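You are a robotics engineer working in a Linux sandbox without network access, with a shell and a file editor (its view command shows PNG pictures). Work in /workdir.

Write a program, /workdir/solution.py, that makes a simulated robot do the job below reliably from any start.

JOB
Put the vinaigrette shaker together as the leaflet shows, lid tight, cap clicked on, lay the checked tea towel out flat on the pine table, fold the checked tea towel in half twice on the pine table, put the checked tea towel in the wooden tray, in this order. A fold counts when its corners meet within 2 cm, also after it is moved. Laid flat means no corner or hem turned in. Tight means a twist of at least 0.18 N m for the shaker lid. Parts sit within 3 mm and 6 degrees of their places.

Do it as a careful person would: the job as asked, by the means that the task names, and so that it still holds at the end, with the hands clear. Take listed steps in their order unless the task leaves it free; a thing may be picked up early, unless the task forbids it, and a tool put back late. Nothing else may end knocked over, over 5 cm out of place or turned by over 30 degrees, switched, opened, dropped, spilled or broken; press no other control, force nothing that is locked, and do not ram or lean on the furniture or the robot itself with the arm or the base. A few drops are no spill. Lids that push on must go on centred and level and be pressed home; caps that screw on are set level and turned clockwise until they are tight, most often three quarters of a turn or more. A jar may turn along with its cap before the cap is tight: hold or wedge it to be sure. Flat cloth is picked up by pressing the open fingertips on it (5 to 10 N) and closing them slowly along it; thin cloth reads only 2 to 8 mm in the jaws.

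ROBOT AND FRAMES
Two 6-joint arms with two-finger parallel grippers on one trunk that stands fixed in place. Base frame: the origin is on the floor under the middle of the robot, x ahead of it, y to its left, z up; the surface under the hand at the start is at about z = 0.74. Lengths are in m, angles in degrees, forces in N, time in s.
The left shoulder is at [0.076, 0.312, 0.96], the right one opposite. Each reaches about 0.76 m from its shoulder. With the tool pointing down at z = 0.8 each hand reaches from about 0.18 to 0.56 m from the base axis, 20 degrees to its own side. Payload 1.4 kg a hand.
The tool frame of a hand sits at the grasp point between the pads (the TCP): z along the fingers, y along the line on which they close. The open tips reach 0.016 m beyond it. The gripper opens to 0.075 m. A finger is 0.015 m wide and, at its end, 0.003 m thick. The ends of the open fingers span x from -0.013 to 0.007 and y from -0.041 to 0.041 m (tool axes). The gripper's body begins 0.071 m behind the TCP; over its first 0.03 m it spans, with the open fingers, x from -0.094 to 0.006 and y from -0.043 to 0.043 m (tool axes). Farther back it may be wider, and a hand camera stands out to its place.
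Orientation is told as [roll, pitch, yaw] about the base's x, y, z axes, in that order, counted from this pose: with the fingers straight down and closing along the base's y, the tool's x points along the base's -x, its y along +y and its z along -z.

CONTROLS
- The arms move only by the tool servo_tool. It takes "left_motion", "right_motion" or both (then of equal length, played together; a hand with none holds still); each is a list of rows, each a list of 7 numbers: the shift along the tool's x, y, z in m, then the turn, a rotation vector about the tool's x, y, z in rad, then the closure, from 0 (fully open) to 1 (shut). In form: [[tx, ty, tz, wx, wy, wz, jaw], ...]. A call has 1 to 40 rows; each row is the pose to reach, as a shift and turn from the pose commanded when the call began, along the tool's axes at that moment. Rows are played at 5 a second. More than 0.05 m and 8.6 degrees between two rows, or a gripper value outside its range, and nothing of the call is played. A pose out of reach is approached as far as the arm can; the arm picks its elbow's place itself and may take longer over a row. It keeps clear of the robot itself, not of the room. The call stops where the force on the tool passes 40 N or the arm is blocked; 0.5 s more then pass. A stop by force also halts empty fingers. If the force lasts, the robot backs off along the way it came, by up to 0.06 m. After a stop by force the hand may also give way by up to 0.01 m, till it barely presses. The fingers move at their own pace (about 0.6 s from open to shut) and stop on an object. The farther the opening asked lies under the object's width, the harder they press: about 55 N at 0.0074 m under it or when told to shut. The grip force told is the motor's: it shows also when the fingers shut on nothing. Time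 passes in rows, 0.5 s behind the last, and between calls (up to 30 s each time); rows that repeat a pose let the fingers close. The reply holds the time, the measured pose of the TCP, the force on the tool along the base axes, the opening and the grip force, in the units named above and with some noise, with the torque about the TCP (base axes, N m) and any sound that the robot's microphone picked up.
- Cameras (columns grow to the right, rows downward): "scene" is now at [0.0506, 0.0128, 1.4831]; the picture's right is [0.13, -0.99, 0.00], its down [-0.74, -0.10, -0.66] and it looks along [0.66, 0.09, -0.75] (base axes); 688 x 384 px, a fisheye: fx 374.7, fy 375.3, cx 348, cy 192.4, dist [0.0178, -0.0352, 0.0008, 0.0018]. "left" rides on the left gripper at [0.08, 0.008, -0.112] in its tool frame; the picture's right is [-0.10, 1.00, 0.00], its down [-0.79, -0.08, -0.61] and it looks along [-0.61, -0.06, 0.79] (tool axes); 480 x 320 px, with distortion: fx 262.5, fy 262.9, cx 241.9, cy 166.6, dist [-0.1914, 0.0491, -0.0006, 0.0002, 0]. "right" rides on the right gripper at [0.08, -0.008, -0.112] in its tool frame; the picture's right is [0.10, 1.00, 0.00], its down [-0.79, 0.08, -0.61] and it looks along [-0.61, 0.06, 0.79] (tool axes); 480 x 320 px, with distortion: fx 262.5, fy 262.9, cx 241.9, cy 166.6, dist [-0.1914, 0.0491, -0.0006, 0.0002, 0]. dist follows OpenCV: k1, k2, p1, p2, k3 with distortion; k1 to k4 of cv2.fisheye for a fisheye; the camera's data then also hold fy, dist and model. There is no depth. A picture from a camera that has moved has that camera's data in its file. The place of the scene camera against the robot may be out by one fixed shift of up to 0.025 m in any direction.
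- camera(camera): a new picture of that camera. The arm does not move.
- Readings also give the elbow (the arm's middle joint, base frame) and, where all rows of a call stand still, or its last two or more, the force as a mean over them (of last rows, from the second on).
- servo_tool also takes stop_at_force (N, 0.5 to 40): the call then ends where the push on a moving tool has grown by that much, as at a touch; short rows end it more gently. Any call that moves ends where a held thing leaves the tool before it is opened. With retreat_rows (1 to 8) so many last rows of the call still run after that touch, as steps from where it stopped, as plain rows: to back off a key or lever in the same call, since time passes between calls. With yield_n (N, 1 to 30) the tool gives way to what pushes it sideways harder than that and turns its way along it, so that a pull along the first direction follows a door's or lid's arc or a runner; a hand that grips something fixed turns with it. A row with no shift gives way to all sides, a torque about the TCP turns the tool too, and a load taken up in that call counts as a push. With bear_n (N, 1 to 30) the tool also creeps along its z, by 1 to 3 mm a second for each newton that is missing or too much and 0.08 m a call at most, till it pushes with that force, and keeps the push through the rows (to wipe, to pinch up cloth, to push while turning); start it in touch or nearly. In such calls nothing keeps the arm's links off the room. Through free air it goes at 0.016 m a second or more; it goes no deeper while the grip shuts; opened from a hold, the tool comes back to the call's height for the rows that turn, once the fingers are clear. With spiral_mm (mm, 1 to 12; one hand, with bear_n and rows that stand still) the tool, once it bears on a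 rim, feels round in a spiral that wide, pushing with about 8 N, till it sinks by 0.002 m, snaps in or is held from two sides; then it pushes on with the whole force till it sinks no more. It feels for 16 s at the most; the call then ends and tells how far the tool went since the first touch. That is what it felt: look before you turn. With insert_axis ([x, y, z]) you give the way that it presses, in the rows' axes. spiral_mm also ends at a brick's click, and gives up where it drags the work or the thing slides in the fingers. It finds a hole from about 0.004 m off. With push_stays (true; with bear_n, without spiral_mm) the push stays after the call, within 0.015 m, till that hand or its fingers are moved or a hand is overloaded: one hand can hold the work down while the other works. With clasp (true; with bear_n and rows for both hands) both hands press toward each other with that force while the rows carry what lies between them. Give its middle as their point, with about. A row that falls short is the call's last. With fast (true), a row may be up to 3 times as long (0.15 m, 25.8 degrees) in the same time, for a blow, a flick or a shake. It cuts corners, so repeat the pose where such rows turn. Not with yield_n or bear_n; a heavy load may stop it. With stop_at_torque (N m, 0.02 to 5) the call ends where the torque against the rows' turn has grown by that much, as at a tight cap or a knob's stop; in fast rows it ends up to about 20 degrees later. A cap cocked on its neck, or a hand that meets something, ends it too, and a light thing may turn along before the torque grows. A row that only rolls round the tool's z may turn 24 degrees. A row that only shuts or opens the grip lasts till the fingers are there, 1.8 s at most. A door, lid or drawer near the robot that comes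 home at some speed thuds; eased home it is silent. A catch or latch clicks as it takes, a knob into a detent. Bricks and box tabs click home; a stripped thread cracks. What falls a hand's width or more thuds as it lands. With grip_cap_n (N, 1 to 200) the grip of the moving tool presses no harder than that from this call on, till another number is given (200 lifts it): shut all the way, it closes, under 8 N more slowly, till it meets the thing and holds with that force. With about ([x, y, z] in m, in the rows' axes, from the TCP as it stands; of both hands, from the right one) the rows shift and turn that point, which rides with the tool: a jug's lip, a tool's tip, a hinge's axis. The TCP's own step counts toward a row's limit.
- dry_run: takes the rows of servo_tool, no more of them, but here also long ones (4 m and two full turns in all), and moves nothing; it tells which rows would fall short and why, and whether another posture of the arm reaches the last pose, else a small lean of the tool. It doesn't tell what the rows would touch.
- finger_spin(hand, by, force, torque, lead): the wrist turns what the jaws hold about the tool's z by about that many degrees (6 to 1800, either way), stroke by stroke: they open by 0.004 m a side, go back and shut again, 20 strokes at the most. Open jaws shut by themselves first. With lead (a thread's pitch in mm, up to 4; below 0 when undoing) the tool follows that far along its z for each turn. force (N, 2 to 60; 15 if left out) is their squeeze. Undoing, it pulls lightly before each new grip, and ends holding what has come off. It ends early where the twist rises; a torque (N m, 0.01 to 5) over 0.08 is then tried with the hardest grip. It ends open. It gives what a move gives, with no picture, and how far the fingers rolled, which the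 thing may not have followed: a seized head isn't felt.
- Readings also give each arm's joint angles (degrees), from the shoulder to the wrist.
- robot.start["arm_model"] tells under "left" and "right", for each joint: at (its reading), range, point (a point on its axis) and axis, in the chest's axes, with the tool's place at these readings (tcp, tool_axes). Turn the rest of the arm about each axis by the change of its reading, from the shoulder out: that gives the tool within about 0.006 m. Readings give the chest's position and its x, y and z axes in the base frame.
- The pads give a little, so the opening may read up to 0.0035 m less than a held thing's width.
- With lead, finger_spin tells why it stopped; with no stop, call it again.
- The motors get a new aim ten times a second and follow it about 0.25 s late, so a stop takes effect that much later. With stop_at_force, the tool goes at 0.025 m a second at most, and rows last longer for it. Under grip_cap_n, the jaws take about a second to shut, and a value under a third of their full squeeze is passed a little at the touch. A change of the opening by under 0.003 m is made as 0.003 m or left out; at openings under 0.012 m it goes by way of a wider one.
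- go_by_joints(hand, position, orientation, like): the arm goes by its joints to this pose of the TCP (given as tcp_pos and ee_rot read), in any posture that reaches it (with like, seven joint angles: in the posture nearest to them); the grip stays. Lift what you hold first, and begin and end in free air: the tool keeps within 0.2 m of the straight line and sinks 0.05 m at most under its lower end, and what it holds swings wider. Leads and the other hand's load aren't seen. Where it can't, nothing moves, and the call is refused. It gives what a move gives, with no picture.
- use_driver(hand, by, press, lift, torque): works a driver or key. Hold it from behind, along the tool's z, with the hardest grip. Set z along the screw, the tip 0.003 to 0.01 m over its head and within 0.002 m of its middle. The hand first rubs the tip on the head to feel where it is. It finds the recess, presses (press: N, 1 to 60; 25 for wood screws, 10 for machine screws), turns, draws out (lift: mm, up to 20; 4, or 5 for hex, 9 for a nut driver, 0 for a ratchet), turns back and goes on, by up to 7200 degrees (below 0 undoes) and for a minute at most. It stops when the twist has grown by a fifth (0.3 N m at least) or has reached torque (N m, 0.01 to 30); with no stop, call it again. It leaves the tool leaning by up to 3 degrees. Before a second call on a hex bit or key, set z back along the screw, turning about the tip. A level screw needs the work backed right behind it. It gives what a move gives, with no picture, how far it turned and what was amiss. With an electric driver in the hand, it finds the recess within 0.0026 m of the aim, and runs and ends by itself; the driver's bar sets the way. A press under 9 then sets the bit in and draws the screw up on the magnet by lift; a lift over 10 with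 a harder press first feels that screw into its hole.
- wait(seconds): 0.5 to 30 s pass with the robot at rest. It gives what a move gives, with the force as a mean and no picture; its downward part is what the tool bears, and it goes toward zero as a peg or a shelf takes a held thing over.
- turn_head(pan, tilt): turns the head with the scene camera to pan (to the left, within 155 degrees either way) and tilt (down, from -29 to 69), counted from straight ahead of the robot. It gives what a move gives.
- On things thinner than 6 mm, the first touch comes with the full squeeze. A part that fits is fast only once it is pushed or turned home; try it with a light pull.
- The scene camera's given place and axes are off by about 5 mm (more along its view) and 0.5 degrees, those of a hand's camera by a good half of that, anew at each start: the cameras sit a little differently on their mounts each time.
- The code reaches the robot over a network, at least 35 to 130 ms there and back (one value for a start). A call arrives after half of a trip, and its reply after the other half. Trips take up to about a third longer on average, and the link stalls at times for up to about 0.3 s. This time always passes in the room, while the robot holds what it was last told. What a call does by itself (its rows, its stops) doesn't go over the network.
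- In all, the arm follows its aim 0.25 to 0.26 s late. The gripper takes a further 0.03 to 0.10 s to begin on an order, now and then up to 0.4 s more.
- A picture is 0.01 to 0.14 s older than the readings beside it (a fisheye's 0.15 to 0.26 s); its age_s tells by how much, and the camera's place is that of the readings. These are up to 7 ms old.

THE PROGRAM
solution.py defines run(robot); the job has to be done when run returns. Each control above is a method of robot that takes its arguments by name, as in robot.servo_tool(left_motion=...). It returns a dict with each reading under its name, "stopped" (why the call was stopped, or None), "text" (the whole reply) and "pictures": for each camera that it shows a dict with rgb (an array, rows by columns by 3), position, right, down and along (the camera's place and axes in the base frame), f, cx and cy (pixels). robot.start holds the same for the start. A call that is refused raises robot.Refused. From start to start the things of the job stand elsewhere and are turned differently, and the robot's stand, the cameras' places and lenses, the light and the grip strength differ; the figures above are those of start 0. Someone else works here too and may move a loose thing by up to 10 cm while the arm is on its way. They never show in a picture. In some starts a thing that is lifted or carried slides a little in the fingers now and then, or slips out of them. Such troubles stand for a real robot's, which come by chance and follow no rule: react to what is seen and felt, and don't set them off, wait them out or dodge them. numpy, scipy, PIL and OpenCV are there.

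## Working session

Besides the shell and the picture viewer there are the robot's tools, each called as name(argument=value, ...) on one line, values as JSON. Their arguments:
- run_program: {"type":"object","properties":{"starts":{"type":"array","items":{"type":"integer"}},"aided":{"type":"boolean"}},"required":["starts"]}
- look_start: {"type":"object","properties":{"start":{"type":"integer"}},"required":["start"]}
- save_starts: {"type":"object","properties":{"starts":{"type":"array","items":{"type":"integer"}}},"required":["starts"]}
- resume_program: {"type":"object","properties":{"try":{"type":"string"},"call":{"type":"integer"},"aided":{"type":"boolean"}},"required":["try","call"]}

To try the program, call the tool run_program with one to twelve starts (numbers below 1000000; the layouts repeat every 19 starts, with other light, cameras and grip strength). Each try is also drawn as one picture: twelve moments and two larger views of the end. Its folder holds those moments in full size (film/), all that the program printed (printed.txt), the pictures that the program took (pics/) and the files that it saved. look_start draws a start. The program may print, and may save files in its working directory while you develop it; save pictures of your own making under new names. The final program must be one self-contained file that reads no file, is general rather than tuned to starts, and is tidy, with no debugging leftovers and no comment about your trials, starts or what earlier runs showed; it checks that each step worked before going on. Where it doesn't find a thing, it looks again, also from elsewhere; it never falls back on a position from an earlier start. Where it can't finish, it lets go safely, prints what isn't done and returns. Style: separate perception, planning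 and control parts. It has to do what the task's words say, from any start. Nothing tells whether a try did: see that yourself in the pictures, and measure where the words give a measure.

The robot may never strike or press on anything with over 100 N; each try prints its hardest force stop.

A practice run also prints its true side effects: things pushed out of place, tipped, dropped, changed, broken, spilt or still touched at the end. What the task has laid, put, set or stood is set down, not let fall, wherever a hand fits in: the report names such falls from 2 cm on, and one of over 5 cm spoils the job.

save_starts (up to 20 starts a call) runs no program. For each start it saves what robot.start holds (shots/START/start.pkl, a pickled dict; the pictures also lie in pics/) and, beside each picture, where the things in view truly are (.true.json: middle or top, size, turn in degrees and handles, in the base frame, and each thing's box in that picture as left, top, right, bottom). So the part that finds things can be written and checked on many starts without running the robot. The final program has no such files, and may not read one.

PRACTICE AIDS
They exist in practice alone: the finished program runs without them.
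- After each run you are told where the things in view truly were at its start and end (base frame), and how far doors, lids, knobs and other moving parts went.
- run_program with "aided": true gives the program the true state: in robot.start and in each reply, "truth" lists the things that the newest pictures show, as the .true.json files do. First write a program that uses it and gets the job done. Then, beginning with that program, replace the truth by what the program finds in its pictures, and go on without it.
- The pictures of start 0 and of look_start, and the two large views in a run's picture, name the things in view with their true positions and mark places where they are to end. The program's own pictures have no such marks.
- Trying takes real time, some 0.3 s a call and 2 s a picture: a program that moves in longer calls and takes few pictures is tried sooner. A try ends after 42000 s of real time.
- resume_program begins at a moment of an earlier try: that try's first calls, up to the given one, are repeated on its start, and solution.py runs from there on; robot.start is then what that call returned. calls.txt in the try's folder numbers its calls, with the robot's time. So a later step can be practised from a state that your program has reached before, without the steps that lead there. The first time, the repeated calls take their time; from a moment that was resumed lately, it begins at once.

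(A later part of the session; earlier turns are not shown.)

run_program(starts=[95,96,98,100,103,104,105,106,108,110,112,113], aided=true)

```text
start 95: the program ran to its end; ended at 513 s after 263 calls; force stops 0; side effects: none; picture: runs/104_start95/film.png
truly, at the start (base frame, m): vinaigrette shaker middle [0.379, 0.209, 0.807], turned 16.0 degrees; strainer insert middle [0.478, 0.251, 0.754], turned 120.0 degrees; shaker lid middle [0.338, 0.304, 0.766], turned -9.0 degrees; spout cap middle [0.278, 0.161, 0.753], turned -159.0 degrees; checked tea towel middle [0.366, -0.056, 0.764], its own corners [[0.399, -0.111, 0.741], [0.241, -0.029, 0.741], [0.31, -0.112, 0.751], [0.552, -0.01, 0.741]], 16% lying open; pine table top [0.535, -0.1, 0.74], turned -90.0 degrees; linen tray top [0.347, -0.467, 0.745], turned -91.0 degrees; prep board middle [0.355, 0.25, 0.743], turned -92.0 degrees
truly, at the end (base frame, m): vinaigrette shaker middle [0.379, 0.45, 0.8], turned 78.0 degrees; shaker lid middle [0.379, 0.45, 0.862], turned -37.0 degrees; spout cap middle [0.379, 0.45, 0.878], turned -43.0 degrees; checked tea towel middle [0.366, -0.056, 0.764], its own corners [[0.399, -0.111, 0.741], [0.241, -0.029, 0.741], [0.31, -0.112, 0.751], [0.552, -0.01, 0.741]], 16% lying open; pine table top [0.535, -0.1, 0.74], turned -90.0 degrees; linen tray top [0.347, -0.467, 0.745], turned -91.0 degrees; wooden tray middle [0.347, -0.467, 0.755], turned -91.0 degrees; prep board middle [0.355, 0.25, 0.743], turned -92.0 degrees
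[263] ners
    return [corner for corner in corners if corner.sound] + tips[:np.ptp(cloth.contour[:, 0]) > np.ptp(cloth.contour[:, 1])] + corners + tips
                                                            ~~~~^^^^^^^^^^^^^^^^^^^^^^^^^^^^^^^^^^^^^^^^^^^^^^^^^^^^^^^^^^^^
TypeError: slice indices must be integers or None or have an __index__ method

real 514 calls 263

start 96: the program ran to its end; ended at 498 s after 251 calls; force stops 0; side effects: none; picture: runs/104_start96/film.png
truly, at the start (base frame, m): vinaigrette shaker middle [0.393, 0.081, 0.8], turned 98.0 degrees; strainer insert middle [0.446, 0.343, 0.754], turned -79.0 degrees; shaker lid middle [0.354, 0.296, 0.766], turned 171.0 degrees; spout cap middle [0.211, 0.14, 0.748], turned 157.0 degrees; checked tea towel middle [0.355, -0.118, 0.766], its own corners [[0.364, -0.182, 0.741], [0.237, -0.065, 0.741], [0.257, -0.157, 0.745], [0.544, -0.13, 0.741]], 17% lying open; pine table top [0.535, -0.1, 0.74], turned -90.0 degrees; linen tray top [0.325, -0.437, 0.745], turned -100.0 degrees; prep board middle [0.402, 0.265, 0.743], turned -97.0 degrees; wooden tray middle [0.325, -0.437, 0.755], turned -100.0 degrees
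truly, at the end (base frame, m): vinaigrette shaker middle [0.38, 0.457, 0.8], turned 171.0 degrees; shaker lid middle [0.38, 0.457, 0.862], turned 142.0 degrees; spout cap middle [0.38, 0.457, 0.878], turned 106.0 degrees; checked tea towel middle [0.355, -0.118, 0.766], its own corners [[0.364, -0.182, 0.741], [0.237, -0.065, 0.741], [0.257, -0.157, 0.745], [0.544, -0.13, 0.741]], 17% lying open; pine table top [0.535, -0.1, 0.74], turned -90.0 degrees; linen tray top [0.325, -0.437, 0.745], turned -100.0 degrees; wooden tray middle [0.325, -0.437, 0.755], turned -100.0 degrees; prep board middle [0.402, 0.265, 0.743], turned -97.0 degrees
[251] ners
    return [corner for corner in corners if corner.sound] + tips[:np.ptp(cloth.contour[:, 0]) > np.ptp(cloth.contour[:, 1])] + corners + tips
                                                            ~~~~^^^^^^^^^^^^^^^^^^^^^^^^^^^^^^^^^^^^^^^^^^^^^^^^^^^^^^^^^^^^
TypeError: slice indices must be integers or None or have an __index__ method

real 505 calls 251

start 98: the program ran to its end; ended at 512 s after 240 calls; force stops 0; side effects: none; picture: runs/104_start98/film.png
truly, at the start (base frame, m): vinaigrette shaker middle [0.383, 0.075, 0.8], turned 28.0 degrees; strainer insert middle [0.372, 0.317, 0.754], turned -95.0 degrees; shaker lid middle [0.294, 0.274, 0.766], turned 91.0 degrees; spout cap middle [0.286, 0.131, 0.748], turned -99.0 degrees; checked tea towel middle [0.397, -0.121, 0.766], its own corners [[0.423, -0.182, 0.741], [0.279, -0.088, 0.741], [0.319, -0.183, 0.746], [0.595, -0.111, 0.741]], 15% lying open; pine table top [0.535, -0.1, 0.74], turned -90.0 degrees; linen tray top [0.35, -0.468, 0.745], turned -90.0 degrees; prep board middle [0.355, 0.25, 0.743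], turned -90.0 degrees; wooden tray middle [0.35, -0.468, 0.755], turned -90.0 degrees
truly, at the end (base frame, m): vinaigrette shaker middle [0.399, 0.116, 0.8], turned 164.0 degrees; shaker lid middle [0.413, 0.113, 0.875], turned 68.0 degrees; spout cap middle [0.286, 0.131, 0.748], turned -99.0 degrees; checked tea towel middle [0.397, -0.121, 0.766], its own corners [[0.423, -0.182, 0.741], [0.279, -0.088, 0.741], [0.319, -0.183, 0.746], [0.595, -0.111, 0.741]], 15% lying open; pine table top [0.535, -0.1, 0.74], turned -90.0 degrees; linen tray top [0.35, -0.468, 0.745], turned -90.0 degrees; wooden tray middle [0.35, -0.468, 0.755], turned -90.0 degrees; prep board middle [0.355, 0.25, 0.743], turned -90.0 degrees
[74] TROUBLE put the strainer in stopped in row 6 (left hand): the held thing left the tool; the commanded pose is now the measured one
[191] TROUBLE tighten the lid the right hand has not got hold of the bottle
[229] TROUBLE tighten the lid the shaker does not stand
[235] TROUBLE tighten the lid the shaker does not stand
[240] ners
    return [corner for corner in corners if corner.sound] + tips[:np.ptp(cloth.contour[:, 0]) > np.ptp(cloth.contour[:, 1])] + corners + tips
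                                                            ~~~~^^^^^^^^^^^^^^^^^^^^^^^^^^^^^^^^^^^^^^^^^^^^^^^^^^^^^^^^^^^^
TypeError: slice indices must be integers or None or have an __index__ method

real 443 calls 240

start 100: the program ran to its end; ended at 656 s after 324 calls; force stops 0; side effects: none; picture: runs/104_start100/film.png
truly, at the start (base frame, m): vinaigrette shaker middle [0.567, 0.199, 0.767], turned 81.0 degrees; strainer insert middle [0.406, 0.342, 0.754], turned -126.0 degrees; shaker lid middle [0.308, 0.396, 0.764], turned -136.0 degrees; spout cap middle [0.326, 0.236, 0.755], turned -21.0 degrees; checked tea towel middle [0.373, -0.029, 0.764], its own corners [[0.402, -0.084, 0.741], [0.246, 0.004, 0.741], [0.295, -0.092, 0.743], [0.57, -0.007, 0.741]], 16% lying open; pine table top [0.535, -0.05, 0.74], turned -90.0 degrees; linen tray top [0.336, -0.437, 0.745], turned -99.0 degrees; prep board middle [0.36, 0.296, 0.743], turned -94.0 degrees
truly, at the end (base frame, m): vinaigrette shaker middle [0.335, 0.502, 0.8], turned 141.0 degrees; shaker lid middle [0.335, 0.502, 0.862], turned 121.0 degrees; spout cap middle [0.335, 0.502, 0.878], turned 30.0 degrees; checked tea towel middle [0.373, -0.029, 0.764], its own corners [[0.402, -0.084, 0.741], [0.246, 0.004, 0.741], [0.295, -0.092, 0.743], [0.57, -0.007, 0.741]], 16% lying open; pine table top [0.535, -0.05, 0.74], turned -90.0 degrees; linen tray top [0.336, -0.437, 0.745], turned -99.0 degrees; wooden tray middle [0.336, -0.437, 0.755], turned -99.0 degrees; prep board middle [0.36, 0.296, 0.743], turned -94.0 degrees
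[324] ners
    return [corner for corner in corners if corner.sound] + tips[:np.ptp(cloth.contour[:, 0]) > np.ptp(cloth.contour[:, 1])] + corners + tips
                                                            ~~~~^^^^^^^^^^^^^^^^^^^^^^^^^^^^^^^^^^^^^^^^^^^^^^^^^^^^^^^^^^^^
TypeError: slice indices must be integers or None or have an __index__ method

real 606 calls 324

start 103: the program ran to its end; ended at 818 s after 391 calls; force stops 0; side effects: none; picture: runs/104_start103/film.png
truly, at the start (base frame, m): vinaigrette shaker middle [0.536, 0.107, 0.767], turned 39.0 degrees; strainer insert middle [0.456, 0.277, 0.754], turned -48.0 degrees; shaker lid middle [0.321, 0.347, 0.765], turned 180.0 degrees; spout cap middle [0.251, 0.076, 0.748], turned 106.0 degrees; checked tea towel middle [0.362, -0.097, 0.768], its own corners [[0.382, -0.158, 0.741], [0.245, -0.047, 0.741], [0.283, -0.144, 0.752], [0.552, -0.065, 0.741]], 16% lying open; pine table top [0.535, -0.1, 0.74], turned -90.0 degrees; linen tray top [0.34, -0.494, 0.745], turned -97.0 degrees; prep board middle [0.362, 0.258, 0.743], turned -88.0 degrees; wooden tray middle [0.34, -0.494, 0.755], turned -97.0 degrees
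truly, at the end (base frame, m): vinaigrette shaker middle [0.379, 0.45, 0.8], turned -138.0 degrees; shaker lid middle [0.379, 0.45, 0.862], turned 70.0 degrees; spout cap middle [0.341, 0.106, 0.753], turned 180.0 degrees; checked tea towel middle [0.362, -0.097, 0.768], its own corners [[0.382, -0.158, 0.741], [0.245, -0.047, 0.741], [0.283, -0.144, 0.752], [0.552, -0.065, 0.741]], 16% lying open; pine table top [0.535, -0.1, 0.74], turned -90.0 degrees; linen tray top [0.34, -0.494, 0.745], turned -97.0 degrees; wooden tray middle [0.34, -0.494, 0.755], turned -97.0 degrees; prep board middle [0.362, 0.258, 0.743], turned -88.0 degrees
[284] TROUBLE click the cap on stopped in row 6 (left hand): the held thing left the tool; the commanded pose is now the measured one
[334] TROUBLE click the cap on the cap cannot be made out
[385] TROUBLE click the cap on the cap cannot be made out
[391] ners
    return [corner for corner in corners if corner.sound] + tips[:np.ptp(cloth.contour[:, 0]) > np.ptp(cloth.contour[:, 1])] + corners + tips
                                                            ~~~~^^^^^^^^^^^^^^^^^^^^^^^^^^^^^^^^^^^^^^^^^^^^^^^^^^^^^^^^^^^^
TypeError: slice indices must be integers or None or have an __index__ method

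real 676 calls 391

start 104: the program ran to its end; ended at 560 s after 272 calls; force stops 0; side effects: none; picture: runs/104_start104/film.png
truly, at the start (base frame, m): vinaigrette shaker middle [0.513, 0.185, 0.8], turned -138.0 degrees; strainer insert middle [0.443, 0.354, 0.754], turned 168.0 degrees; shaker lid middle [0.257, 0.418, 0.765], turned -116.0 degrees; spout cap middle [0.306, 0.14, 0.748], turned -28.0 degrees; checked tea towel middle [0.383, -0.037, 0.763], its own corners [[0.408, -0.098, 0.741], [0.269, 0.015, 0.741], [0.307, -0.087, 0.75], [0.577, -0.024, 0.741]], 17% lying open; pine table top [0.535, 0.0, 0.74], turned -90.0 degrees; linen tray top [0.328, -0.369, 0.745], turned -92.0 degrees; prep board middle [0.355, 0.338, 0.743], turned -97.0 degrees; wooden tray middle [0.328, -0.369, 0.755], turned -92.0 degrees
truly, at the end (base frame, m): vinaigrette shaker middle [0.305, 0.544, 0.8], turned 16.0 degrees; shaker lid middle [0.305, 0.544, 0.862], turned 144.0 degrees; spout cap middle [0.305, 0.544, 0.878], turned 61.0 degrees; checked tea towel middle [0.383, -0.037, 0.763], its own corners [[0.408, -0.098, 0.741], [0.269, 0.015, 0.741], [0.307, -0.087, 0.75], [0.577, -0.024, 0.741]], 17% lying open; pine table top [0.535, 0.0, 0.74], turned -90.0 degrees; linen tray top [0.328, -0.369, 0.745], turned -92.0 degrees; wooden tray middle [0.328, -0.369, 0.755], turned -92.0 degrees; prep board middle [0.355, 0.338, 0.743], turned -97.0 degrees
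[97] TROUBLE put the lid on the lid is no longer where it was
[272] ners
    return [corner for corner in corners if corner.sound] + tips[:np.ptp(cloth.contour[:, 0]) > np.ptp(cloth.contour[:, 1])] + corners + tips
                                                            ~~~~^^^^^^^^^^^^^^^^^^^^^^^^^^^^^^^^^^^^^^^^^^^^^^^^^^^^^^^^^^^^
TypeError: slice indices must be integers or None or have an __index__ method

real 536 calls 272

start 105: the program ran to its end; ended at 549 s after 265 calls; force stops 0; side effects: none; picture: runs/104_start105/film.png
truly, at the start (base frame, m): vinaigrette shaker middle [0.458, 0.108, 0.8], turned -180.0 degrees; strainer insert middle [0.391, 0.342, 0.752], turned 60.0 degrees; shaker lid middle [0.251, 0.28, 0.766], turned 120.0 degrees; spout cap middle [0.321, 0.061, 0.748], turned -24.0 degrees; checked tea towel middle [0.406, -0.083, 0.765], its own corners [[0.442, -0.136, 0.741], [0.28, -0.06, 0.742], [0.319, -0.151, 0.741], [0.585, -0.033, 0.741]], 16% lying open; linen tray top [0.348, -0.493, 0.745], turned -86.0 degrees; prep board middle [0.355, 0.25, 0.743], turned -90.0 degrees
truly, at the end (base frame, m): vinaigrette shaker middle [0.378, 0.454, 0.8], turned -54.0 degrees; shaker lid middle [0.378, 0.454, 0.862], turned 171.0 degrees; spout cap middle [0.378, 0.454, 0.878], turned 46.0 degrees; checked tea towel middle [0.406, -0.083, 0.765], its own corners [[0.442, -0.136, 0.741], [0.28, -0.06, 0.742], [0.319, -0.151, 0.741], [0.585, -0.033, 0.741]], 16% lying open; linen tray top [0.348, -0.493, 0.745], turned -86.0 degrees; wooden tray middle [0.348, -0.493, 0.755], turned -86.0 degrees; prep board middle [0.355, 0.25, 0.743], turned -90.0 degrees
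[265] ners
    return [corner for corner in corners if corner.sound] + tips[:np.ptp(cloth.contour[:, 0]) > np.ptp(cloth.contour[:, 1])] + corners + tips
                                                            ~~~~^^^^^^^^^^^^^^^^^^^^^^^^^^^^^^^^^^^^^^^^^^^^^^^^^^^^^^^^^^^^
TypeError: slice indices must be integers or None or have an __index__ method

real 541 calls 265

start 106: the program ran to its end; ended at 849 s after 407 calls; force stops 0; side effects: none; picture: runs/104_start106/film.png
truly, at the start (base frame, m): vinaigrette shaker middle [0.381, 0.198, 0.807], turned 29.0 degrees; strainer insert middle [0.457, 0.335, 0.753], turned 102.0 degrees; shaker lid middle [0.321, 0.326, 0.766], turned 98.0 degrees; spout cap middle [0.302, 0.161, 0.755], turned 169.0 degrees; checked tea towel middle [0.364, -0.093, 0.767], its own corners [[0.377, -0.157, 0.741], [0.25, -0.033, 0.741], [0.262, -0.141, 0.741], [0.549, -0.107, 0.741]], 16% lying open; pine table top [0.535, -0.1, 0.74], turned -90.0 degrees; linen tray top [0.321, -0.473, 0.745], turned -95.0 degrees; prep board middle [0.355, 0.248, 0.743], turned -86.0 degrees
truly, at the end (base frame, m): vinaigrette shaker middle [0.385, 0.455, 0.8], turned -113.0 degrees; shaker lid middle [0.385, 0.455, 0.862], turned -134.0 degrees; spout cap middle [0.435, 0.099, 0.753], turned -167.0 degrees; checked tea towel middle [0.364, -0.093, 0.767], its own corners [[0.377, -0.157, 0.741], [0.25, -0.033, 0.741], [0.262, -0.141, 0.741], [0.549, -0.107, 0.741]], 16% lying open; pine table top [0.535, -0.1, 0.74], turned -90.0 degrees; linen tray top [0.321, -0.473, 0.745], turned -95.0 degrees; wooden tray middle [0.321, -0.473, 0.755], turned -95.0 degrees; prep board middle [0.355, 0.248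, 0.743], turned -86.0 degrees
[45] TROUBLE stand the bottle up stopped in row 7 (left hand): the held thing left the tool; the commanded pose is now the measured one
[215] TROUBLE tighten the lid stopped in row 1 (left hand): the held thing left the tool; the commanded pose is now the measured one
[300] TROUBLE click the cap on stopped in row 6 (left hand): the held thing left the tool; the commanded pose is now the measured one
[350] TROUBLE click the cap on the cap cannot be made out
[401] TROUBLE click the cap on the cap cannot be made out
[407] ners
    return [corner for corner in corners if corner.sound] + tips[:np.ptp(cloth.contour[:, 0]) > np.ptp(cloth.contour[:, 1])] + corners + tips
                                                            ~~~~^^^^^^^^^^^^^^^^^^^^^^^^^^^^^^^^^^^^^^^^^^^^^^^^^^^^^^^^^^^^
TypeError: slice indices must be integers or None or have an __index__ method

real 661 calls 407

start 108: the program ran to its end; ended at 611 s after 299 calls; force stops 0; side effects: none; picture: runs/104_start108/film.png
truly, at the start (base frame, m): vinaigrette shaker middle [0.437, 0.268, 0.807], turned -147.0 degrees; strainer insert middle [0.399, 0.439, 0.753], turned 103.0 degrees; shaker lid middle [0.306, 0.414, 0.766], turned -23.0 degrees; spout cap middle [0.327, 0.159, 0.748], turned -173.0 degrees; checked tea towel middle [0.364, -0.018, 0.769], its own corners [[0.379, -0.076, 0.741], [0.249, 0.04, 0.741], [0.273, -0.06, 0.753], [0.561, -0.004, 0.741]], 16% lying open; pine table top [0.535, 0.0, 0.74], turned -90.0 degrees; linen tray top [0.329, -0.378, 0.745], turned -81.0 degrees; prep board middle [0.355, 0.35, 0.743], turned -90.0 degrees; wooden tray middle [0.329, -0.378, 0.755], turned -81.0 degrees
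truly, at the end (base frame, m): vinaigrette shaker middle [0.303, 0.542, 0.8], turned -81.0 degrees; shaker lid middle [0.303, 0.542, 0.862], turned -62.0 degrees; spout cap middle [0.303, 0.542, 0.878], turned -101.0 degrees; checked tea towel middle [0.364, -0.018, 0.769], its own corners [[0.379, -0.076, 0.741], [0.249, 0.04, 0.741], [0.273, -0.06, 0.753], [0.561, -0.004, 0.741]], 16% lying open; pine table top [0.535, 0.0, 0.74], turned -90.0 degrees; linen tray top [0.329, -0.378, 0.745], turned -81.0 degrees; wooden tray middle [0.329, -0.378, 0.755], turned -81.0 degrees; prep board middle [0.355, 0.35, 0.743], turned -90.0 degrees
[45] TROUBLE stand the bottle up stopped in row 2 (left hand): the held thing left the tool; the commanded pose is now the measured one
[299] ners
    return [corner for corner in corners if corner.sound] + tips[:np.ptp(cloth.contour[:, 0]) > np.ptp(cloth.contour[:, 1])] + corners + tips
                                                            ~~~~^^^^^^^^^^^^^^^^^^^^^^^^^^^^^^^^^^^^^^^^^^^^^^^^^^^^^^^^^^^^
TypeError: slice indices must be integers or None or have an __index__ method

real 574 calls 299

start 110: the program ran to its end; ended at 632 s after 303 calls; force stops 0; side effects: none; picture: runs/104_start110/film.png
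truly, at the start (base frame, m): vinaigrette shaker middle [0.51, 0.137, 0.8], turned -5.0 degrees; strainer insert middle [0.44, 0.343, 0.754], turned -102.0 degrees; shaker lid middle [0.313, 0.318, 0.766], turned -173.0 degrees; spout cap middle [0.289, 0.113, 0.748], turned 113.0 degrees; checked tea towel middle [0.403, -0.118, 0.764], its own corners [[0.426, -0.178, 0.741], [0.28, -0.075, 0.741], [0.32, -0.17, 0.75], [0.581, -0.079, 0.741]], 17% lying open; pine table top [0.535, -0.1, 0.74], turned -90.0 degrees; linen tray top [0.357, -0.484, 0.745], turned -79.0 degrees; prep board middle [0.344, 0.274, 0.743], turned -79.0 degrees
truly, at the end (base frame, m): vinaigrette shaker middle [0.378, 0.458, 0.8], turned -43.0 degrees; shaker lid middle [0.378, 0.458, 0.862], turned 152.0 degrees; spout cap middle [0.378, 0.458, 0.878], turned -173.0 degrees; checked tea towel middle [0.403, -0.118, 0.764], its own corners [[0.426, -0.178, 0.741], [0.28, -0.075, 0.741], [0.32, -0.17, 0.75], [0.581, -0.079, 0.741]], 17% lying open; pine table top [0.535, -0.1, 0.74], turned -90.0 degrees; linen tray top [0.357, -0.484, 0.745], turned -79.0 degrees; wooden tray middle [0.357, -0.484, 0.755], turned -79.0 degrees; prep board middle [0.344, 0.274, 0.743], turned -79.0 degrees
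[77] TROUBLE put the strainer in stopped in row 6 (left hand): the held thing left the tool; the commanded pose is now the measured one
[303] ners
    return [corner for corner in corners if corner.sound] + tips[:np.ptp(cloth.contour[:, 0]) > np.ptp(cloth.contour[:, 1])] + corners + tips
                                                            ~~~~^^^^^^^^^^^^^^^^^^^^^^^^^^^^^^^^^^^^^^^^^^^^^^^^^^^^^^^^^^^^
TypeError: slice indices must be integers or None or have an __index__ method

real 591 calls 303

start 112: the program ran to its end; ended at 660 s after 312 calls; force stops 0; side effects: none; picture: runs/104_start112/film.png
truly, at the start (base frame, m): vinaigrette shaker middle [0.412, 0.078, 0.767], turned -9.0 degrees; strainer insert middle [0.419, 0.279, 0.754], turned 81.0 degrees; shaker lid middle [0.32, 0.309, 0.766], turned -132.0 degrees; spout cap middle [0.344, 0.199, 0.755], turned 171.0 degrees; checked tea towel middle [0.355, -0.07, 0.765], its own corners [[0.375, -0.129, 0.741], [0.243, -0.02, 0.741], [0.276, -0.127, 0.746], [0.555, -0.071, 0.741]], 18% lying open; pine table top [0.535, -0.1, 0.74], turned -90.0 degrees; linen tray top [0.349, -0.45, 0.745], turned -76.0 degrees; prep board middle [0.355, 0.25, 0.743], turned -90.0 degrees; wooden tray middle [0.349, -0.45, 0.755], turned -76.0 degrees
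truly, at the end (base frame, m): vinaigrette shaker middle [0.376, 0.446, 0.8], turned -180.0 degrees; shaker lid middle [0.376, 0.446, 0.862], turned -153.0 degrees; spout cap middle [0.376, 0.446, 0.878], turned -148.0 degrees; checked tea towel middle [0.355, -0.07, 0.765], its own corners [[0.375, -0.129, 0.741], [0.243, -0.02, 0.741], [0.276, -0.127, 0.746], [0.555, -0.071, 0.741]], 18% lying open; pine table top [0.535, -0.1, 0.74], turned -90.0 degrees; linen tray top [0.349, -0.45, 0.745], turned -76.0 degrees; wooden tray middle [0.349, -0.45, 0.755], turned -76.0 degrees; prep board middle [0.355, 0.25, 0.743], turned -90.0 degrees
[45] TROUBLE stand the bottle up stopped in row 6 (left hand): the held thing left the tool; the commanded pose is now the measured one
[312] ners
    return [corner for corner in corners if corner.sound] + tips[:np.ptp(cloth.contour[:, 0]) > np.ptp(cloth.contour[:, 1])] + corners + tips
                                                            ~~~~^^^^^^^^^^^^^^^^^^^^^^^^^^^^^^^^^^^^^^^^^^^^^^^^^^^^^^^^^^^^
TypeError: slice indices must be integers or None or have an __index__ method

real 620 calls 312

start 113: the program ran to its end; ended at 520 s after 253 calls; force stops 0; side effects: none; picture: runs/104_start113/film.png
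truly, at the start (base frame, m): vinaigrette shaker middle [0.419, 0.075, 0.807], turned 136.0 degrees; strainer insert middle [0.47, 0.217, 0.754], turned -52.0 degrees; shaker lid middle [0.308, 0.17, 0.766], turned 96.0 degrees; spout cap middle [0.291, -0.061, 0.748], turned 94.0 degrees; checked tea towel middle [0.359, -0.156, 0.766], its own corners [[0.372, -0.222, 0.741], [0.252, -0.096, 0.741], [0.272, -0.195, 0.744], [0.553, -0.144, 0.742]], 16% lying open; pine table top [0.535, -0.2, 0.74], turned -90.0 degrees; linen tray top [0.344, -0.56, 0.745], turned -75.0 degrees; prep board middle [0.355, 0.15, 0.743], turned -90.0 degrees; wooden tray middle [0.344, -0.56, 0.755], turned -75.0 degrees
truly, at the end (base frame, m): vinaigrette shaker middle [0.413, 0.35, 0.8], turned -39.0 degrees; shaker lid middle [0.413, 0.35, 0.862], turned 82.0 degrees; spout cap middle [0.413, 0.35, 0.878], turned -179.0 degrees; checked tea towel middle [0.359, -0.156, 0.764], its own corners [[0.372, -0.222, 0.741], [0.252, -0.096, 0.741], [0.281, -0.197, 0.742], [0.553, -0.143, 0.742]], 17% lying open; pine table top [0.535, -0.2, 0.74], turned -90.0 degrees; linen tray top [0.344, -0.56, 0.745], turned -75.0 degrees; wooden tray middle [0.344, -0.56, 0.755], turned -75.0 degrees
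[253] ners
    return [corner for corner in corners if corner.sound] + tips[:np.ptp(cloth.contour[:, 0]) > np.ptp(cloth.contour[:, 1])] + corners + tips
                                                            ~~~~^^^^^^^^^^^^^^^^^^^^^^^^^^^^^^^^^^^^^^^^^^^^^^^^^^^^^^^^^^^^
TypeError: slice indices must be integers or None or have an __index__ method

real 543 calls 253
```

```bash
cd /workdir/dev && ./t.sh 104_start98 190 | sed -n '14,75p'; ./t.sh 104_start106 190 | grep -B7 -A4 "TROUBLE.*left the tool" | cut -c1-170
```

```text
[47] held 0.6089 [-0.519 -0.648 42.862] 0.4746 err [ 0.9  1.9 -1.9] t0/0
[54] lowered [ 0.86  -0.223 -2.11 ] [ 0.16 -1.16  4.13]
[62] located bottle 0.6754 [0.412 0.117 0.8  ] 0.0009722 err [2.3 0.1 0.2] t0/0
[66] located strainer 0.8565 [0.371 0.318 0.754] 4.83e-05 err [-1.3  1.  -0.3] t0/0
[68] last look 0.9054 [-2.351 -1.602 -0.515]
[72] gripped 0.0478 [-0.978 -0.594 -1.164]
[74]    > heard: thud | stopped in row 6 (left hand): the held thing left the tool; the commanded pose is now the measured one
[74] TROUBLE put the strainer in stopped in row 6 (left hand): the held thing left the tool; the commanded pose is now the measured one
[80] located bottle 0.671 [0.412 0.118 0.8  ] 0.0007396 err [2.3 1.  0.2] t0/0
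[90] find strainer 0.6708 0.7173 [0.35  0.362 0.747] 4.175e-05
[90] find strainer 0.5195 0.323 [ 0.338 -0.188  0.747] 2.625e-05
[94] located strainer 0.7989 [0.35  0.364 0.746] 0.0001466 err [-1.8  1.1 -0.7] t0/180
[96] last look 0.7798 [-2.856 -2.505 -1.035]
[100] gripped 0.0405 [-0.73  -1.685 -1.009]
[104] held 0.4462 [-0.072  0.467 19.624] 9.509 err [-1.8  2.  -1.5] t9/178
[104] target 0.7433 [-1.954 -0.994  0.   ] err [0.3 0.  0.2] t0/0
[111] lowered [-1.777 -0.083  5.756] [ 2.22 -1.25  6.28]
[118] inspected strainer 0.6653 [-0.101 -3.095  0.171] 2.192 err [ 1.2  0.9 -7.6] t2/180
[122] located bottle with the strainer 0.6451 [0.412 0.115 0.803] 8.198e-05 err [ 0.5  1.2 -8. ] t0/180
[126] located lid 0.9244 [0.292 0.275 0.766] 0.0001732 err [-1.8  1.3  0. ] t0/0
[128] last look 0.8627 [-2.035 -0.237  0.509]
[132] gripped 0.0581 [ 0.169  0.657 -0.196]
[136] held 0.7783 [ 2.003 -0.192  2.516] 2.105 err [ 1.5 -4.   0.2] t2/0
[136] target 0.5195 [0.853 0.256 0.   ] err [ 1.4  1.4 -8. ] t0/180
[140] lowered [ 0.419 -1.275 17.665] [0.66 0.18 5.98]
[148] lowered [ 0.082 -1.144  2.88 ] [0.44 0.22 7.18]
[150] pushed [-2.743  2.516 -3.89 ] [-0.45  0.01 19.15]
[151] stroke 0.8931 95.24 [ 0.02 -1.95 18.42] [0.05 0.11 0.11]
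[159] inspected lid 0.9547 [-10.096 -10.461   0.738] 0.823 err [ 3.4  1.7 -1.3] t1/0
[163] located shaker 0.5545 [0.401 0.103 0.811] 0.0002852 err [ 2.5 -0.1 -7.3] t0/0
[165] last look 0.8738 [-0.97  -0.312  5.747]
[169] gripped 0.0578 [-0.368 -1.066 -1.069]
[170] pushed [-1.195  2.511 -8.476] [ 0.97  0.01 20.42]
[171] stroke -6.23 103 [ 2.5  -0.02 12.25] [-0.11 -0.13  0.12]
[179] located shaker 0.605 [0.401 0.116 0.811] 0.0003367 err [ 1.6  1.  -7.2] t0/0
[181] last look 0.8597 [-0.545 -1.262  5.814]
[185] gripped 0.0578 [-1.208 -1.555 -3.295]
[191] holding 0 [-1.37 -2.34  1.5 ] [ 2.01 -0.68  0.51] [ 0.   -0.05  0.  ] [ 0.04 -0.05  0.  ]
[191] TROUBLE tighten the lid the right hand has not got hold of the bottle
[197] held 0.7462 [-1.982 -0.04  45.059] 4.343 err [-1.7  0.8 -2.9] t3/2
[205] lowered [-0.621 -2.038 12.868] [ 0.68 -1.84  5.41]
[215] located shaker 0.4087 [0.413 0.113 0.811] 0.000111 err [ -0.2   0.4 -12.5] t0/18
[225] find shaker 0.9218 0.7349 [0.402 0.113 0.816] 17.01
[229] located shaker 0.5367 [0.398 0.116 0.817] 18.83 err [ 1.3  0.4 -9.1] t19/18
[229] TROUBLE tighten the lid the shaker does not stand
[235] located shaker 0.5437 [0.397 0.116 0.817] 19.6 err [ 1.3  0.3 -9.1] t20/18
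[235] TROUBLE tighten the lid the shaker does not stand
[239] bottle[0.399, 0.116, 0.8]t0y164 strainer[0.408, 0.114, 0.867]t180y158 lid[0.413, 0.113, 0.875]t18y68 cap[0.286, 0.131, 0.748]t0y-99
[239] checkpoint done
[240] ners
    return [corner for corner in corners if corner.sound] + tips[:np.ptp(cloth.contour[:, 0]) > np.ptp(cloth.contour[:, 1])] + corners + tips
                                                            ~~~~^^^^^^^^^^^^^^^^^^^^^^^^^^^^^^^^^^^^^^^^^^^^^^^^^^^^^^^^^^^^
TypeError: slice indices must be integers or None or have an __index__ method

[33] find bottle 0.3671 0.217 [0.396 0.222 0.787] 77.35
[33] find cap 0.8947 0.9631 [0.3   0.16  0.755] 2.153e-05
[33] checkpoint cal
[37] located bottle 0.4972 [0.379 0.198 0.807] 0.0003623 err [-2.3  0.2  0. ] t0/0
[39] last look 0.5595 [-1.323 -1.732  0.179]
[44] gripped 0.0552 [ 0.114  1.696 -1.55 ]
[45]    > stopped in row 7 (left hand): the held thing left the tool; the commanded pose is now the measured one
[45] TROUBLE stand the bottle up stopped in row 7 (left hand): the held thing left the tool; the commanded pose is now the measured one
[58] find bottle 0.399 0.567 [0.379 0.2   0.807] 0.0003793
[58] find bottle 0.3832 0.2572 [0.381 0.187 0.805] 13.54
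[58] find bottle 0.3822 0.2111 [ 0.423 -0.162  0.771] 95.98
[62] located bottle 0.4857 [0.377 0.2   0.807] 0.0005171 err [-1.5  0.1  0.2] t0/0
--
[196] gripped 0.0574 [-1.105 -1.293 -1.734]
[197] pushed [-2.931 -0.081 -4.211] [ 0.49  0.92 21.55]
[198] stroke -0.52 103.8 [ 1.73 -1.11 16.87] [-0.06  0.17  0.07]
[206] located shaker 0.8773 [0.428 0.124 0.811] 0.0002902 err [-1.3  1.  -1.6] t0/0
[208] last look 0.881 [-0.295 -2.832  0.912]
[212] gripped 0.058 [-0.059 -0.096 -0.816]
[215]    > stopped in row 1 (left hand): the held thing left the tool; the commanded pose is now the measured one
[215] TROUBLE tighten the lid stopped in row 1 (left hand): the held thing left the tool; the commanded pose is now the measured one
[227] find shaker 0.8485 0.8754 [0.431 0.12  0.811] 0.0001023
[231] located shaker 0.9031 [0.431 0.122 0.811] 0.0003032 err [-1.1  0.6 -1.6] t0/0
[233] last look 0.8873 [-0.202 -1.948  0.889]
[239] gripped 0.0579 [ 0.104  1.36  -1.965]
--
[271] held 0.7996 [ 2.963  0.551 51.114] 2.625 err [-4.5 -1.1  1.9] t4/2
[278] lowered [0.317 0.371 1.633] [0.83 0.   6.15]
[286] located shaker 0.9311 [0.383 0.455 0.81 ] 0.0001782 err [-1.9  0.1 -0. ] t0/0
[290] located cap 0.9676 [0.298 0.162 0.755] 2.241e-05 err [-3.8  0.6  0.5] t0/0
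[292] last look 0.9778 [-2.032  0.386 -0.077]
[298] gripped 0.0256 [-0.268  3.756 -2.1  ]
[300]    > heard: thud | stopped in row 6 (left hand): the held thing left the tool; the commanded pose is now the measured one
[300] TROUBLE click the cap on stopped in row 6 (left hand): the held thing left the tool; the commanded pose is now the measured one
[306] located shaker 0.9393 [0.383 0.455 0.81 ] 0.000171 err [-1.9  0.1 -0.1] t0/0
[316] find cap 0.8915 0.5349 [0.434 0.096 0.748] 1.958e-05
[316] find cap 0.6222 0.5598 [ 0.447 -0.081  0.748] 2.999e-05
[316] find cap 0.5603 0.6042 [ 0.482 -0.078  0.748] 1.64e-05
```

```bash
cd /workdir/dev && cat z.py; ./t.sh 104_start103 150 | grep -A12 "TROUBLE.*left the tool" | head -16; ./t.sh 027_start44 150 | grep -A12 "TROUBLE.*left the tool" | head -14; ./t.sh 027_start43 150 | grep -A8 "TROUBLE.*lid.*left the tool" | head -14;  ./t.sh 104_start110 150 | grep -A8 "TROUBLE.*left the tool" | head -14
```

```text
"""z.py RUN:call[,RUN:call...] cols : zoomed views"""
from env import *
from v9 import mark
ims=[]; logs={}
for a in sys.argv[1].split(','):
    r,calls=a.split(':'); L=load_log(r)
    for v in L['views']:
        if str(v.call) in calls.split('+'):
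            ims.append(cv2.resize(mark(v)[110:350,170:530] if v.fisheye else mark(v)[0:240,60:420],(600,400),interpolation=cv2.INTER_CUBIC))
show(ims,int(sys.argv[2]),float(sys.argv[3]) if len(sys.argv)>3 else 1.0)
[284] TROUBLE click the cap on stopped in row 6 (left hand): the held thing left the tool; the commanded pose is now the measured one
[290] located shaker 0.882 [0.376 0.452 0.811] 0.0004042 err [-2.7  2.   0.6] t0/0
[300] find cap 0.8411 0.5938 [0.34  0.106 0.748] 5.791e-06
[300] find cap 0.5825 0.5285 [ 0.289 -0.042  0.749] 2.264e-05
[304] located cap 0.4502 [0.339 0.106 0.749] 1.309e-05 err [-2.3  0.2 -4.5] t0/89
[315] find cap 0.8692 0.5767 [0.34  0.105 0.748] 1.855e-05
[315] find cap 0.5807 0.5312 [ 0.288 -0.041  0.749] 2.243e-05
[319] located cap 0.4265 [0.338 0.106 0.749] 1.781e-05 err [-2.6 -0.3 -4.5] t0/89
[330] find cap 0.8699 0.5727 [0.34  0.106 0.749] 9.035e-06
[330] find cap 0.5716 0.5298 [ 0.288 -0.041  0.749] 2.011e-05
[334] located cap 0.4246 [0.339 0.106 0.749] 1.851e-05 err [-2.2  0.3 -4.5] t0/89
[334] TROUBLE click the cap on the cap cannot be made out
[341] located shaker 0.8696 [0.376 0.452 0.811] 0.0004287 err [-3.   2.1  0.7] t0/0
[117] TROUBLE put the strainer in stopped in row 6 (left hand): the held thing left the tool; the commanded pose is now the measured one
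[123] located bottle 0.7305 [0.378 0.131 0.8  ] 0.0005393 err [ 1.3  0.3 -0.2] t0/0
[133] find strainer 0.3862 0.253 [ 0.339 -0.179  0.747] 3.97e-05
[133] find strainer 0.3721 0.4563 [ 0.308 -0.164  0.747] 2.244e-05
[133] find strainer 0.2811 0.3882 [ 0.509 -0.073  0.747] 5.318e-05
[138] located strainer 0.1989 [ 0.313 -0.165  0.747] 1.325e-05 err [-141.3 -649.7    0. ] t0/180
[149] find strainer 0.4197 0.2538 [ 0.337 -0.178  0.747] 2.992e-05
[149] find strainer 0.4161 0.4695 [ 0.306 -0.163  0.747] 4.036e-05
[149] find strainer 0.2665 0.3756 [ 0.509 -0.073  0.747] 4.561e-05
[154] located strainer 0.2108 [ 0.31  -0.166  0.747] 4.331e-05 err [-144.2 -650.6    0. ] t0/180
[165] find strainer 0.4021 0.2205 [ 0.334 -0.178  0.747] 3.473e-05
[165] find strainer 0.3872 0.2965 [ 0.299 -0.188  0.747] 1.506e-05
[165] find strainer 0.2603 0.3674 [ 0.51  -0.073  0.747] 3.432e-05
[158] TROUBLE put the lid on stopped in row 6 (left hand): the held thing left the tool; the commanded pose is now the measured one
[164] located bottle with the strainer 0.9187 [0.389 0.132 0.803] 0.0001095 err [-1.1  1.  -0.1] t0/0
[174] find lid 0.7334 0.9231 [0.336 0.415 0.759] 6.486e-05
[178] located lid 0.9277 [0.335 0.415 0.759] 0.0001003 err [-0.9  0.4  0.1] t0/0
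[180] last look 0.9098 [-0.543 -1.32   0.724]
[183] gripped 0.0577 [-3.646 -1.064 -2.105]
[187] held 0.7648 [-1.777 -0.011 -2.587] 0.5712 err [-0.1 -5.4  2.1] t1/1
[187] target 0.7969 [ 0.129 -5.653  0.   ] err [-0.9 -4.7 -0.1] t0/0
[199] lowered [-0.486  1.228  2.428] [0.33 0.16 6.61]
[77] TROUBLE put the strainer in stopped in row 6 (left hand): the held thing left the tool; the commanded pose is now the measured one
[83] located bottle 0.6867 [0.409 0.15  0.8  ] 0.000799 err [-0.8 -0.5  0.2] t0/0
[93] find strainer 0.6056 0.8811 [0.451 0.363 0.751] 14.12
[97] located strainer 0.8594 [0.451 0.365 0.752] 17.22 err [-1.9  0.4  0.3] t17/16
[99] last look 0.835 [-1.442 -2.457  0.501]
[105] gripped 0.0473 [-1.806  0.634 -0.979]
[109] held 0.512 [ 0.808  0.187 13.212] 12.44 err [-2.5 -0.1  2.6] t12/1
[109] target 0.7438 [ 0.309 -1.622  0.   ] err [-0.5 -2.2  0.3] t0/0
[118] lowered [ 2.05  -1.245 14.299] [ 0.1  -1.67  5.36]
```

```bash
cd /workdir/dev && python3 - <<'EOF'
from env import *
def crops(run,calls,name,r=45):
    L=load_log(run); out=[]
    for v in L['views']:
        if v.call in calls and name in v.truth:
            c=np.array(v.truth[name]['centre']); px=v.project(c[None])[0]
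            if v.shows(px[None])[0]:
                im=cv2.getRectSubPix(v.rgb if hasattr(v,'rgb') else v.image,(2*r,2*r),tuple(map(float,px))); im=cv2.resize(im,(250,250),interpolation=cv2.INTER_CUBIC)
                cv2.putText(im,f"{run[-3:]}:{v.call} t{v.truth[name]['tilt']}",(3,14),0,0.5,(0,0,255),1); out.append(im)
    return out
ims=crops('104_start98',[64,66,68,92,94,96],'strainer insert')+crops('104_start98',range(84,91),'strainer insert')[:3]+crops('027_start44',range(124,134),'strainer insert')[:3]+crops('104_start103',range(292,305),'spout cap',35)[:6]+crops('104_start106',range(308,321),'spout cap',35)[:6]
show(ims,6,1.0); print(len(ims))
L=load_log('027_start44'); print([v.truth['strainer insert'] for v in L['views'] if v.call==133])
EOF
```

```text
22
[{'name': 'strainer insert', 'centre': [0.454, 0.485, 0.747], 'size': [0.049, 0.049, 0.014], 'yaw': 33.0, 'tilt': 180, 'foot_top_z': [0.74, 0.754]}]
```

View /workdir/view/a.png

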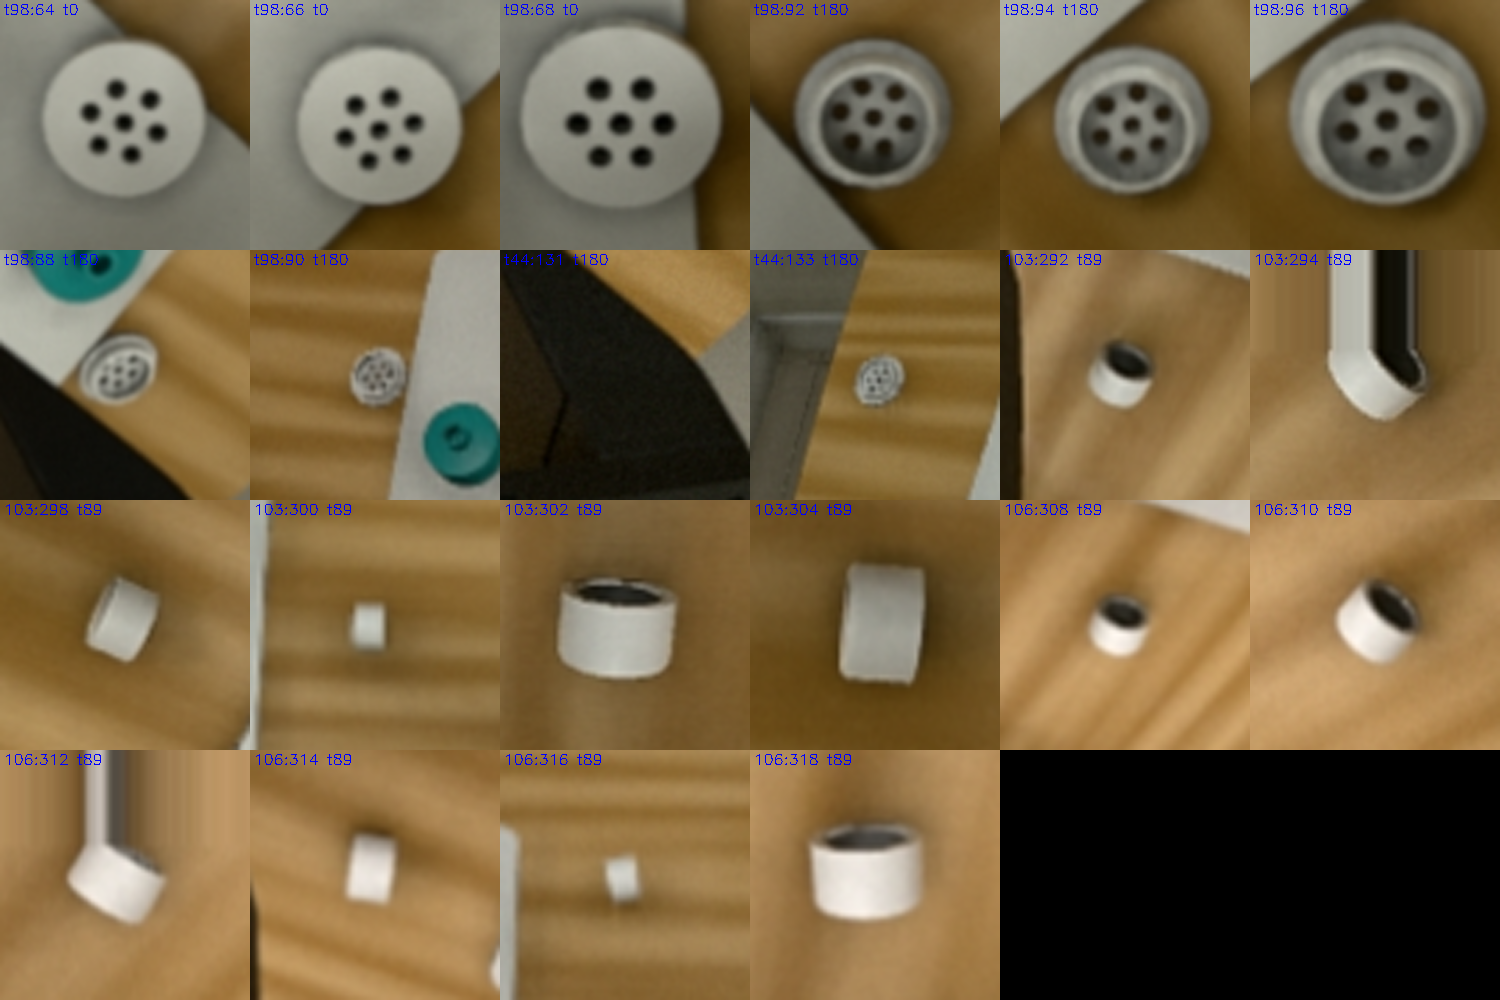

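```bash
cd /workdir/dev && cp -r src src_bak_104 && sed -n '1,110p' src/10_geometry.py && cat src/23_layout.py
```

```text
"""Assembles the vinaigrette shaker, then lays out, folds and puts away the tea towel.

The file has five parts: geometry, perception (pictures to things), planning (things to
poses), control (poses to calls on the robot) and the job itself. Lengths are in metres,
angles in degrees, and poses are true ones: the readings are corrected by a calibration
that the robot makes at the start.
"""
import contextlib
import functools
import itertools
import math
import re
from dataclasses import dataclass, replace

import cv2
import numpy as np
from scipy import ndimage
from scipy.optimize import least_squares
from scipy.spatial import cKDTree
from scipy.spatial.transform import Rotation

TABLE = 0.74
UP = np.array([0.0, 0.0, 1.0])


class Trouble(Exception):
    """A step of the job did not work out."""


class Dropped(Trouble):
    """What a hand held has left it."""


# ======================================================================================
# Geometry
# ======================================================================================

def vec(*parts):
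    return np.hstack(parts).astype(float)


def norm(v):
    return np.linalg.norm(v, axis=-1)


def unit(v):
    return v / np.maximum(norm(v), 1e-12)[..., None]


def heading(angle):
    """The level unit vector at this angle from the base's x."""
    return vec(math.cos(math.radians(angle)), math.sin(math.radians(angle)), 0)


def bearing(v):
    return math.degrees(math.atan2(v[1], v[0]))


def wrap(angle, period=360):
    return (angle + period / 2) % period - period / 2


def angle_between(a, b):
    return math.degrees(math.acos(np.clip(unit(a) @ unit(b), -1, 1)))


def at_height(point, z):
    return vec(point[0], point[1], z)


def rotation(rotvec):
    """The matrix of a rotation vector given in degrees."""
    return cv2.Rodrigues(np.radians(np.asarray(rotvec, float)))[0]


def rotvec_of(matrix):
    return Rotation.from_matrix(matrix).as_rotvec(degrees=True)


def rotation_between(a, b):
    return rotation(unit(np.cross(a, b)) * angle_between(a, b))


def cross2(a, b):
    return a[..., 0] * b[..., 1] - a[..., 1] * b[..., 0]


FINGERS_DOWN = np.diag([-1.0, 1.0, -1.0])


def tool_axes(yaw, lean=0.0, toward=None):
    """Fingers down, turned by yaw, then their tips leant toward a bearing (yaw if none)."""
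    side = np.cross(heading(yaw if toward is None else toward), UP)
    return rotation(side * lean) @ rotation(UP * yaw) @ FINGERS_DOWN


@dataclass
class Pose:
    p: np.ndarray
    R: np.ndarray

    def shifted(self, shift):
        return Pose(self.p + shift, self.R)

    def raised(self, height):
        return self.shifted(UP * height)

    def backed(self, distance):
        return self.shifted(-self.R[:, 2] * distance)



def largest_piece(mask, weight=None):
    labels, count = ndimage.label(mask)
    if not count:
        return mask
    return labels == 1 + np.argmax(ndimage.sum(mask if weight is None else weight, labels, range(1, count + 1)))


def convex_hull(mask):
    hull = np.zeros(mask.shape, np.uint8)
    if mask.any():
        cv2.fillConvexPoly(hull, cv2.convexHull(cv2.findNonZero(mask.astype(np.uint8))), 1)
    return hull > 0


def towel_mask(view, grid, white_ground, board=None, z=TABLE + 0.002):
    """The cells that the towel covers.

    Over `white_ground` only its red tells it from the rest; over the cells of the `board`, its warmer white too.
    """
    colours, reach = Colours(view), round(0.016 / grid.cell)
    lit = view.from_above((colours.brightness > 0.2).astype(np.float32), grid, z) > 0.9
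    cloth, red, blue = (view.from_above(cue, grid, z) for cue in (colours.cloth, colours.red, colours.blue))
    checks = lit & (cloth > 0.55) & (red > 0.075)
    body = grown(grown(checks, reach), -reach)
    body = largest_piece(grown(grown(body, -1), 1))
    if board is not None and (board & lit & ~grown(body, reach)).sum() > 50 and body.any():
        levels = np.median(blue[board & lit & ~grown(body, reach)]), np.percentile(blue[body], 90)
        white_ground = white_ground & ~(board & (blue < np.mean(levels)) & (levels[0] > levels[1] + 0.07))
    mask = body | lit & (cloth > 0.55) & (red > -0.06) & grown(body, 2 * reach) & ~white_ground
    return ndimage.binary_fill_holes(largest_piece(grown(grown(mask, -2), 2) | body, body))


class Layout:
    """What stays put on the table, as maps on the WORKTOP grid."""

    def __init__(self, view, board, tray):
        self.board, self.tray = board, tray
        colours, points = Colours(view), WORKTOP.points(TABLE)
        cloth = view.from_above(colours.cloth, WORKTOP)
        lit = view.from_above(colours.brightness, WORKTOP) > 0.35
        pine = grown(grown(lit & (cloth < 0.45), -3), 3)
        rows = pine[(points[:, 0, 0] > 0.2) & (points[:, 0, 0] < 0.6)].mean(0) > 0.15
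        self.table = convex_hull(np.tile(rows, (len(points), 1)))
        on_board = board.distance(points) < 0.008
        towel = towel_mask(view, WORKTOP, on_board | (points[..., 0] > 0.6))
        paper = grown(grown(lit & (cloth > 0.7) & self.table & (points[..., 0] > 0.56) & ~grown(towel, 1), -9), 9)
        self.leaflet = convex_hull(largest_piece(paper)) if paper.sum() > 300 else points[..., 0] > 0.62
        self.leaflet = convex_hull(self.leaflet | np.roll(self.leaflet, 2, 0) & (points[..., 0] > 0.6))
        self.heap = towel_mask(view, WORKTOP, np.ones(WORKTOP.shape, bool))
        self.bare = self.table & ~self.leaflet & (tray.distance(points) > 0)
        self.bare[[0, -1]] = self.bare[:, [0, -1]] = False
        self.heights = np.maximum.reduce([
            BOARD_HEIGHT * (board.distance(points) < 0),
            TRAY_HEIGHT * (abs(tray.distance(points) + 0.003) < 0.008),
            np.minimum(3.2 * WORKTOP.cell * ndimage.distance_transform_edt(self.leaflet) + 0.03, 0.27) * self.leaflet])

    @staticmethod
    def at(points, image):
        """The values of a WORKTOP map under these points."""
        cells = np.moveaxis(WORKTOP.cells(points), -1, 0)
        return ndimage.map_coordinates(image.astype(np.float32), cells, order=0, mode="nearest")

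    def towel(self, view, grid):
        points = grid.points(0)
        edge = self.board.distance(points)
        white = (edge < 0.005) | (self.at(points, grown(self.leaflet, 1) | ~self.table) > 0)
        return towel_mask(view, grid, white, edge < -0.004)
```

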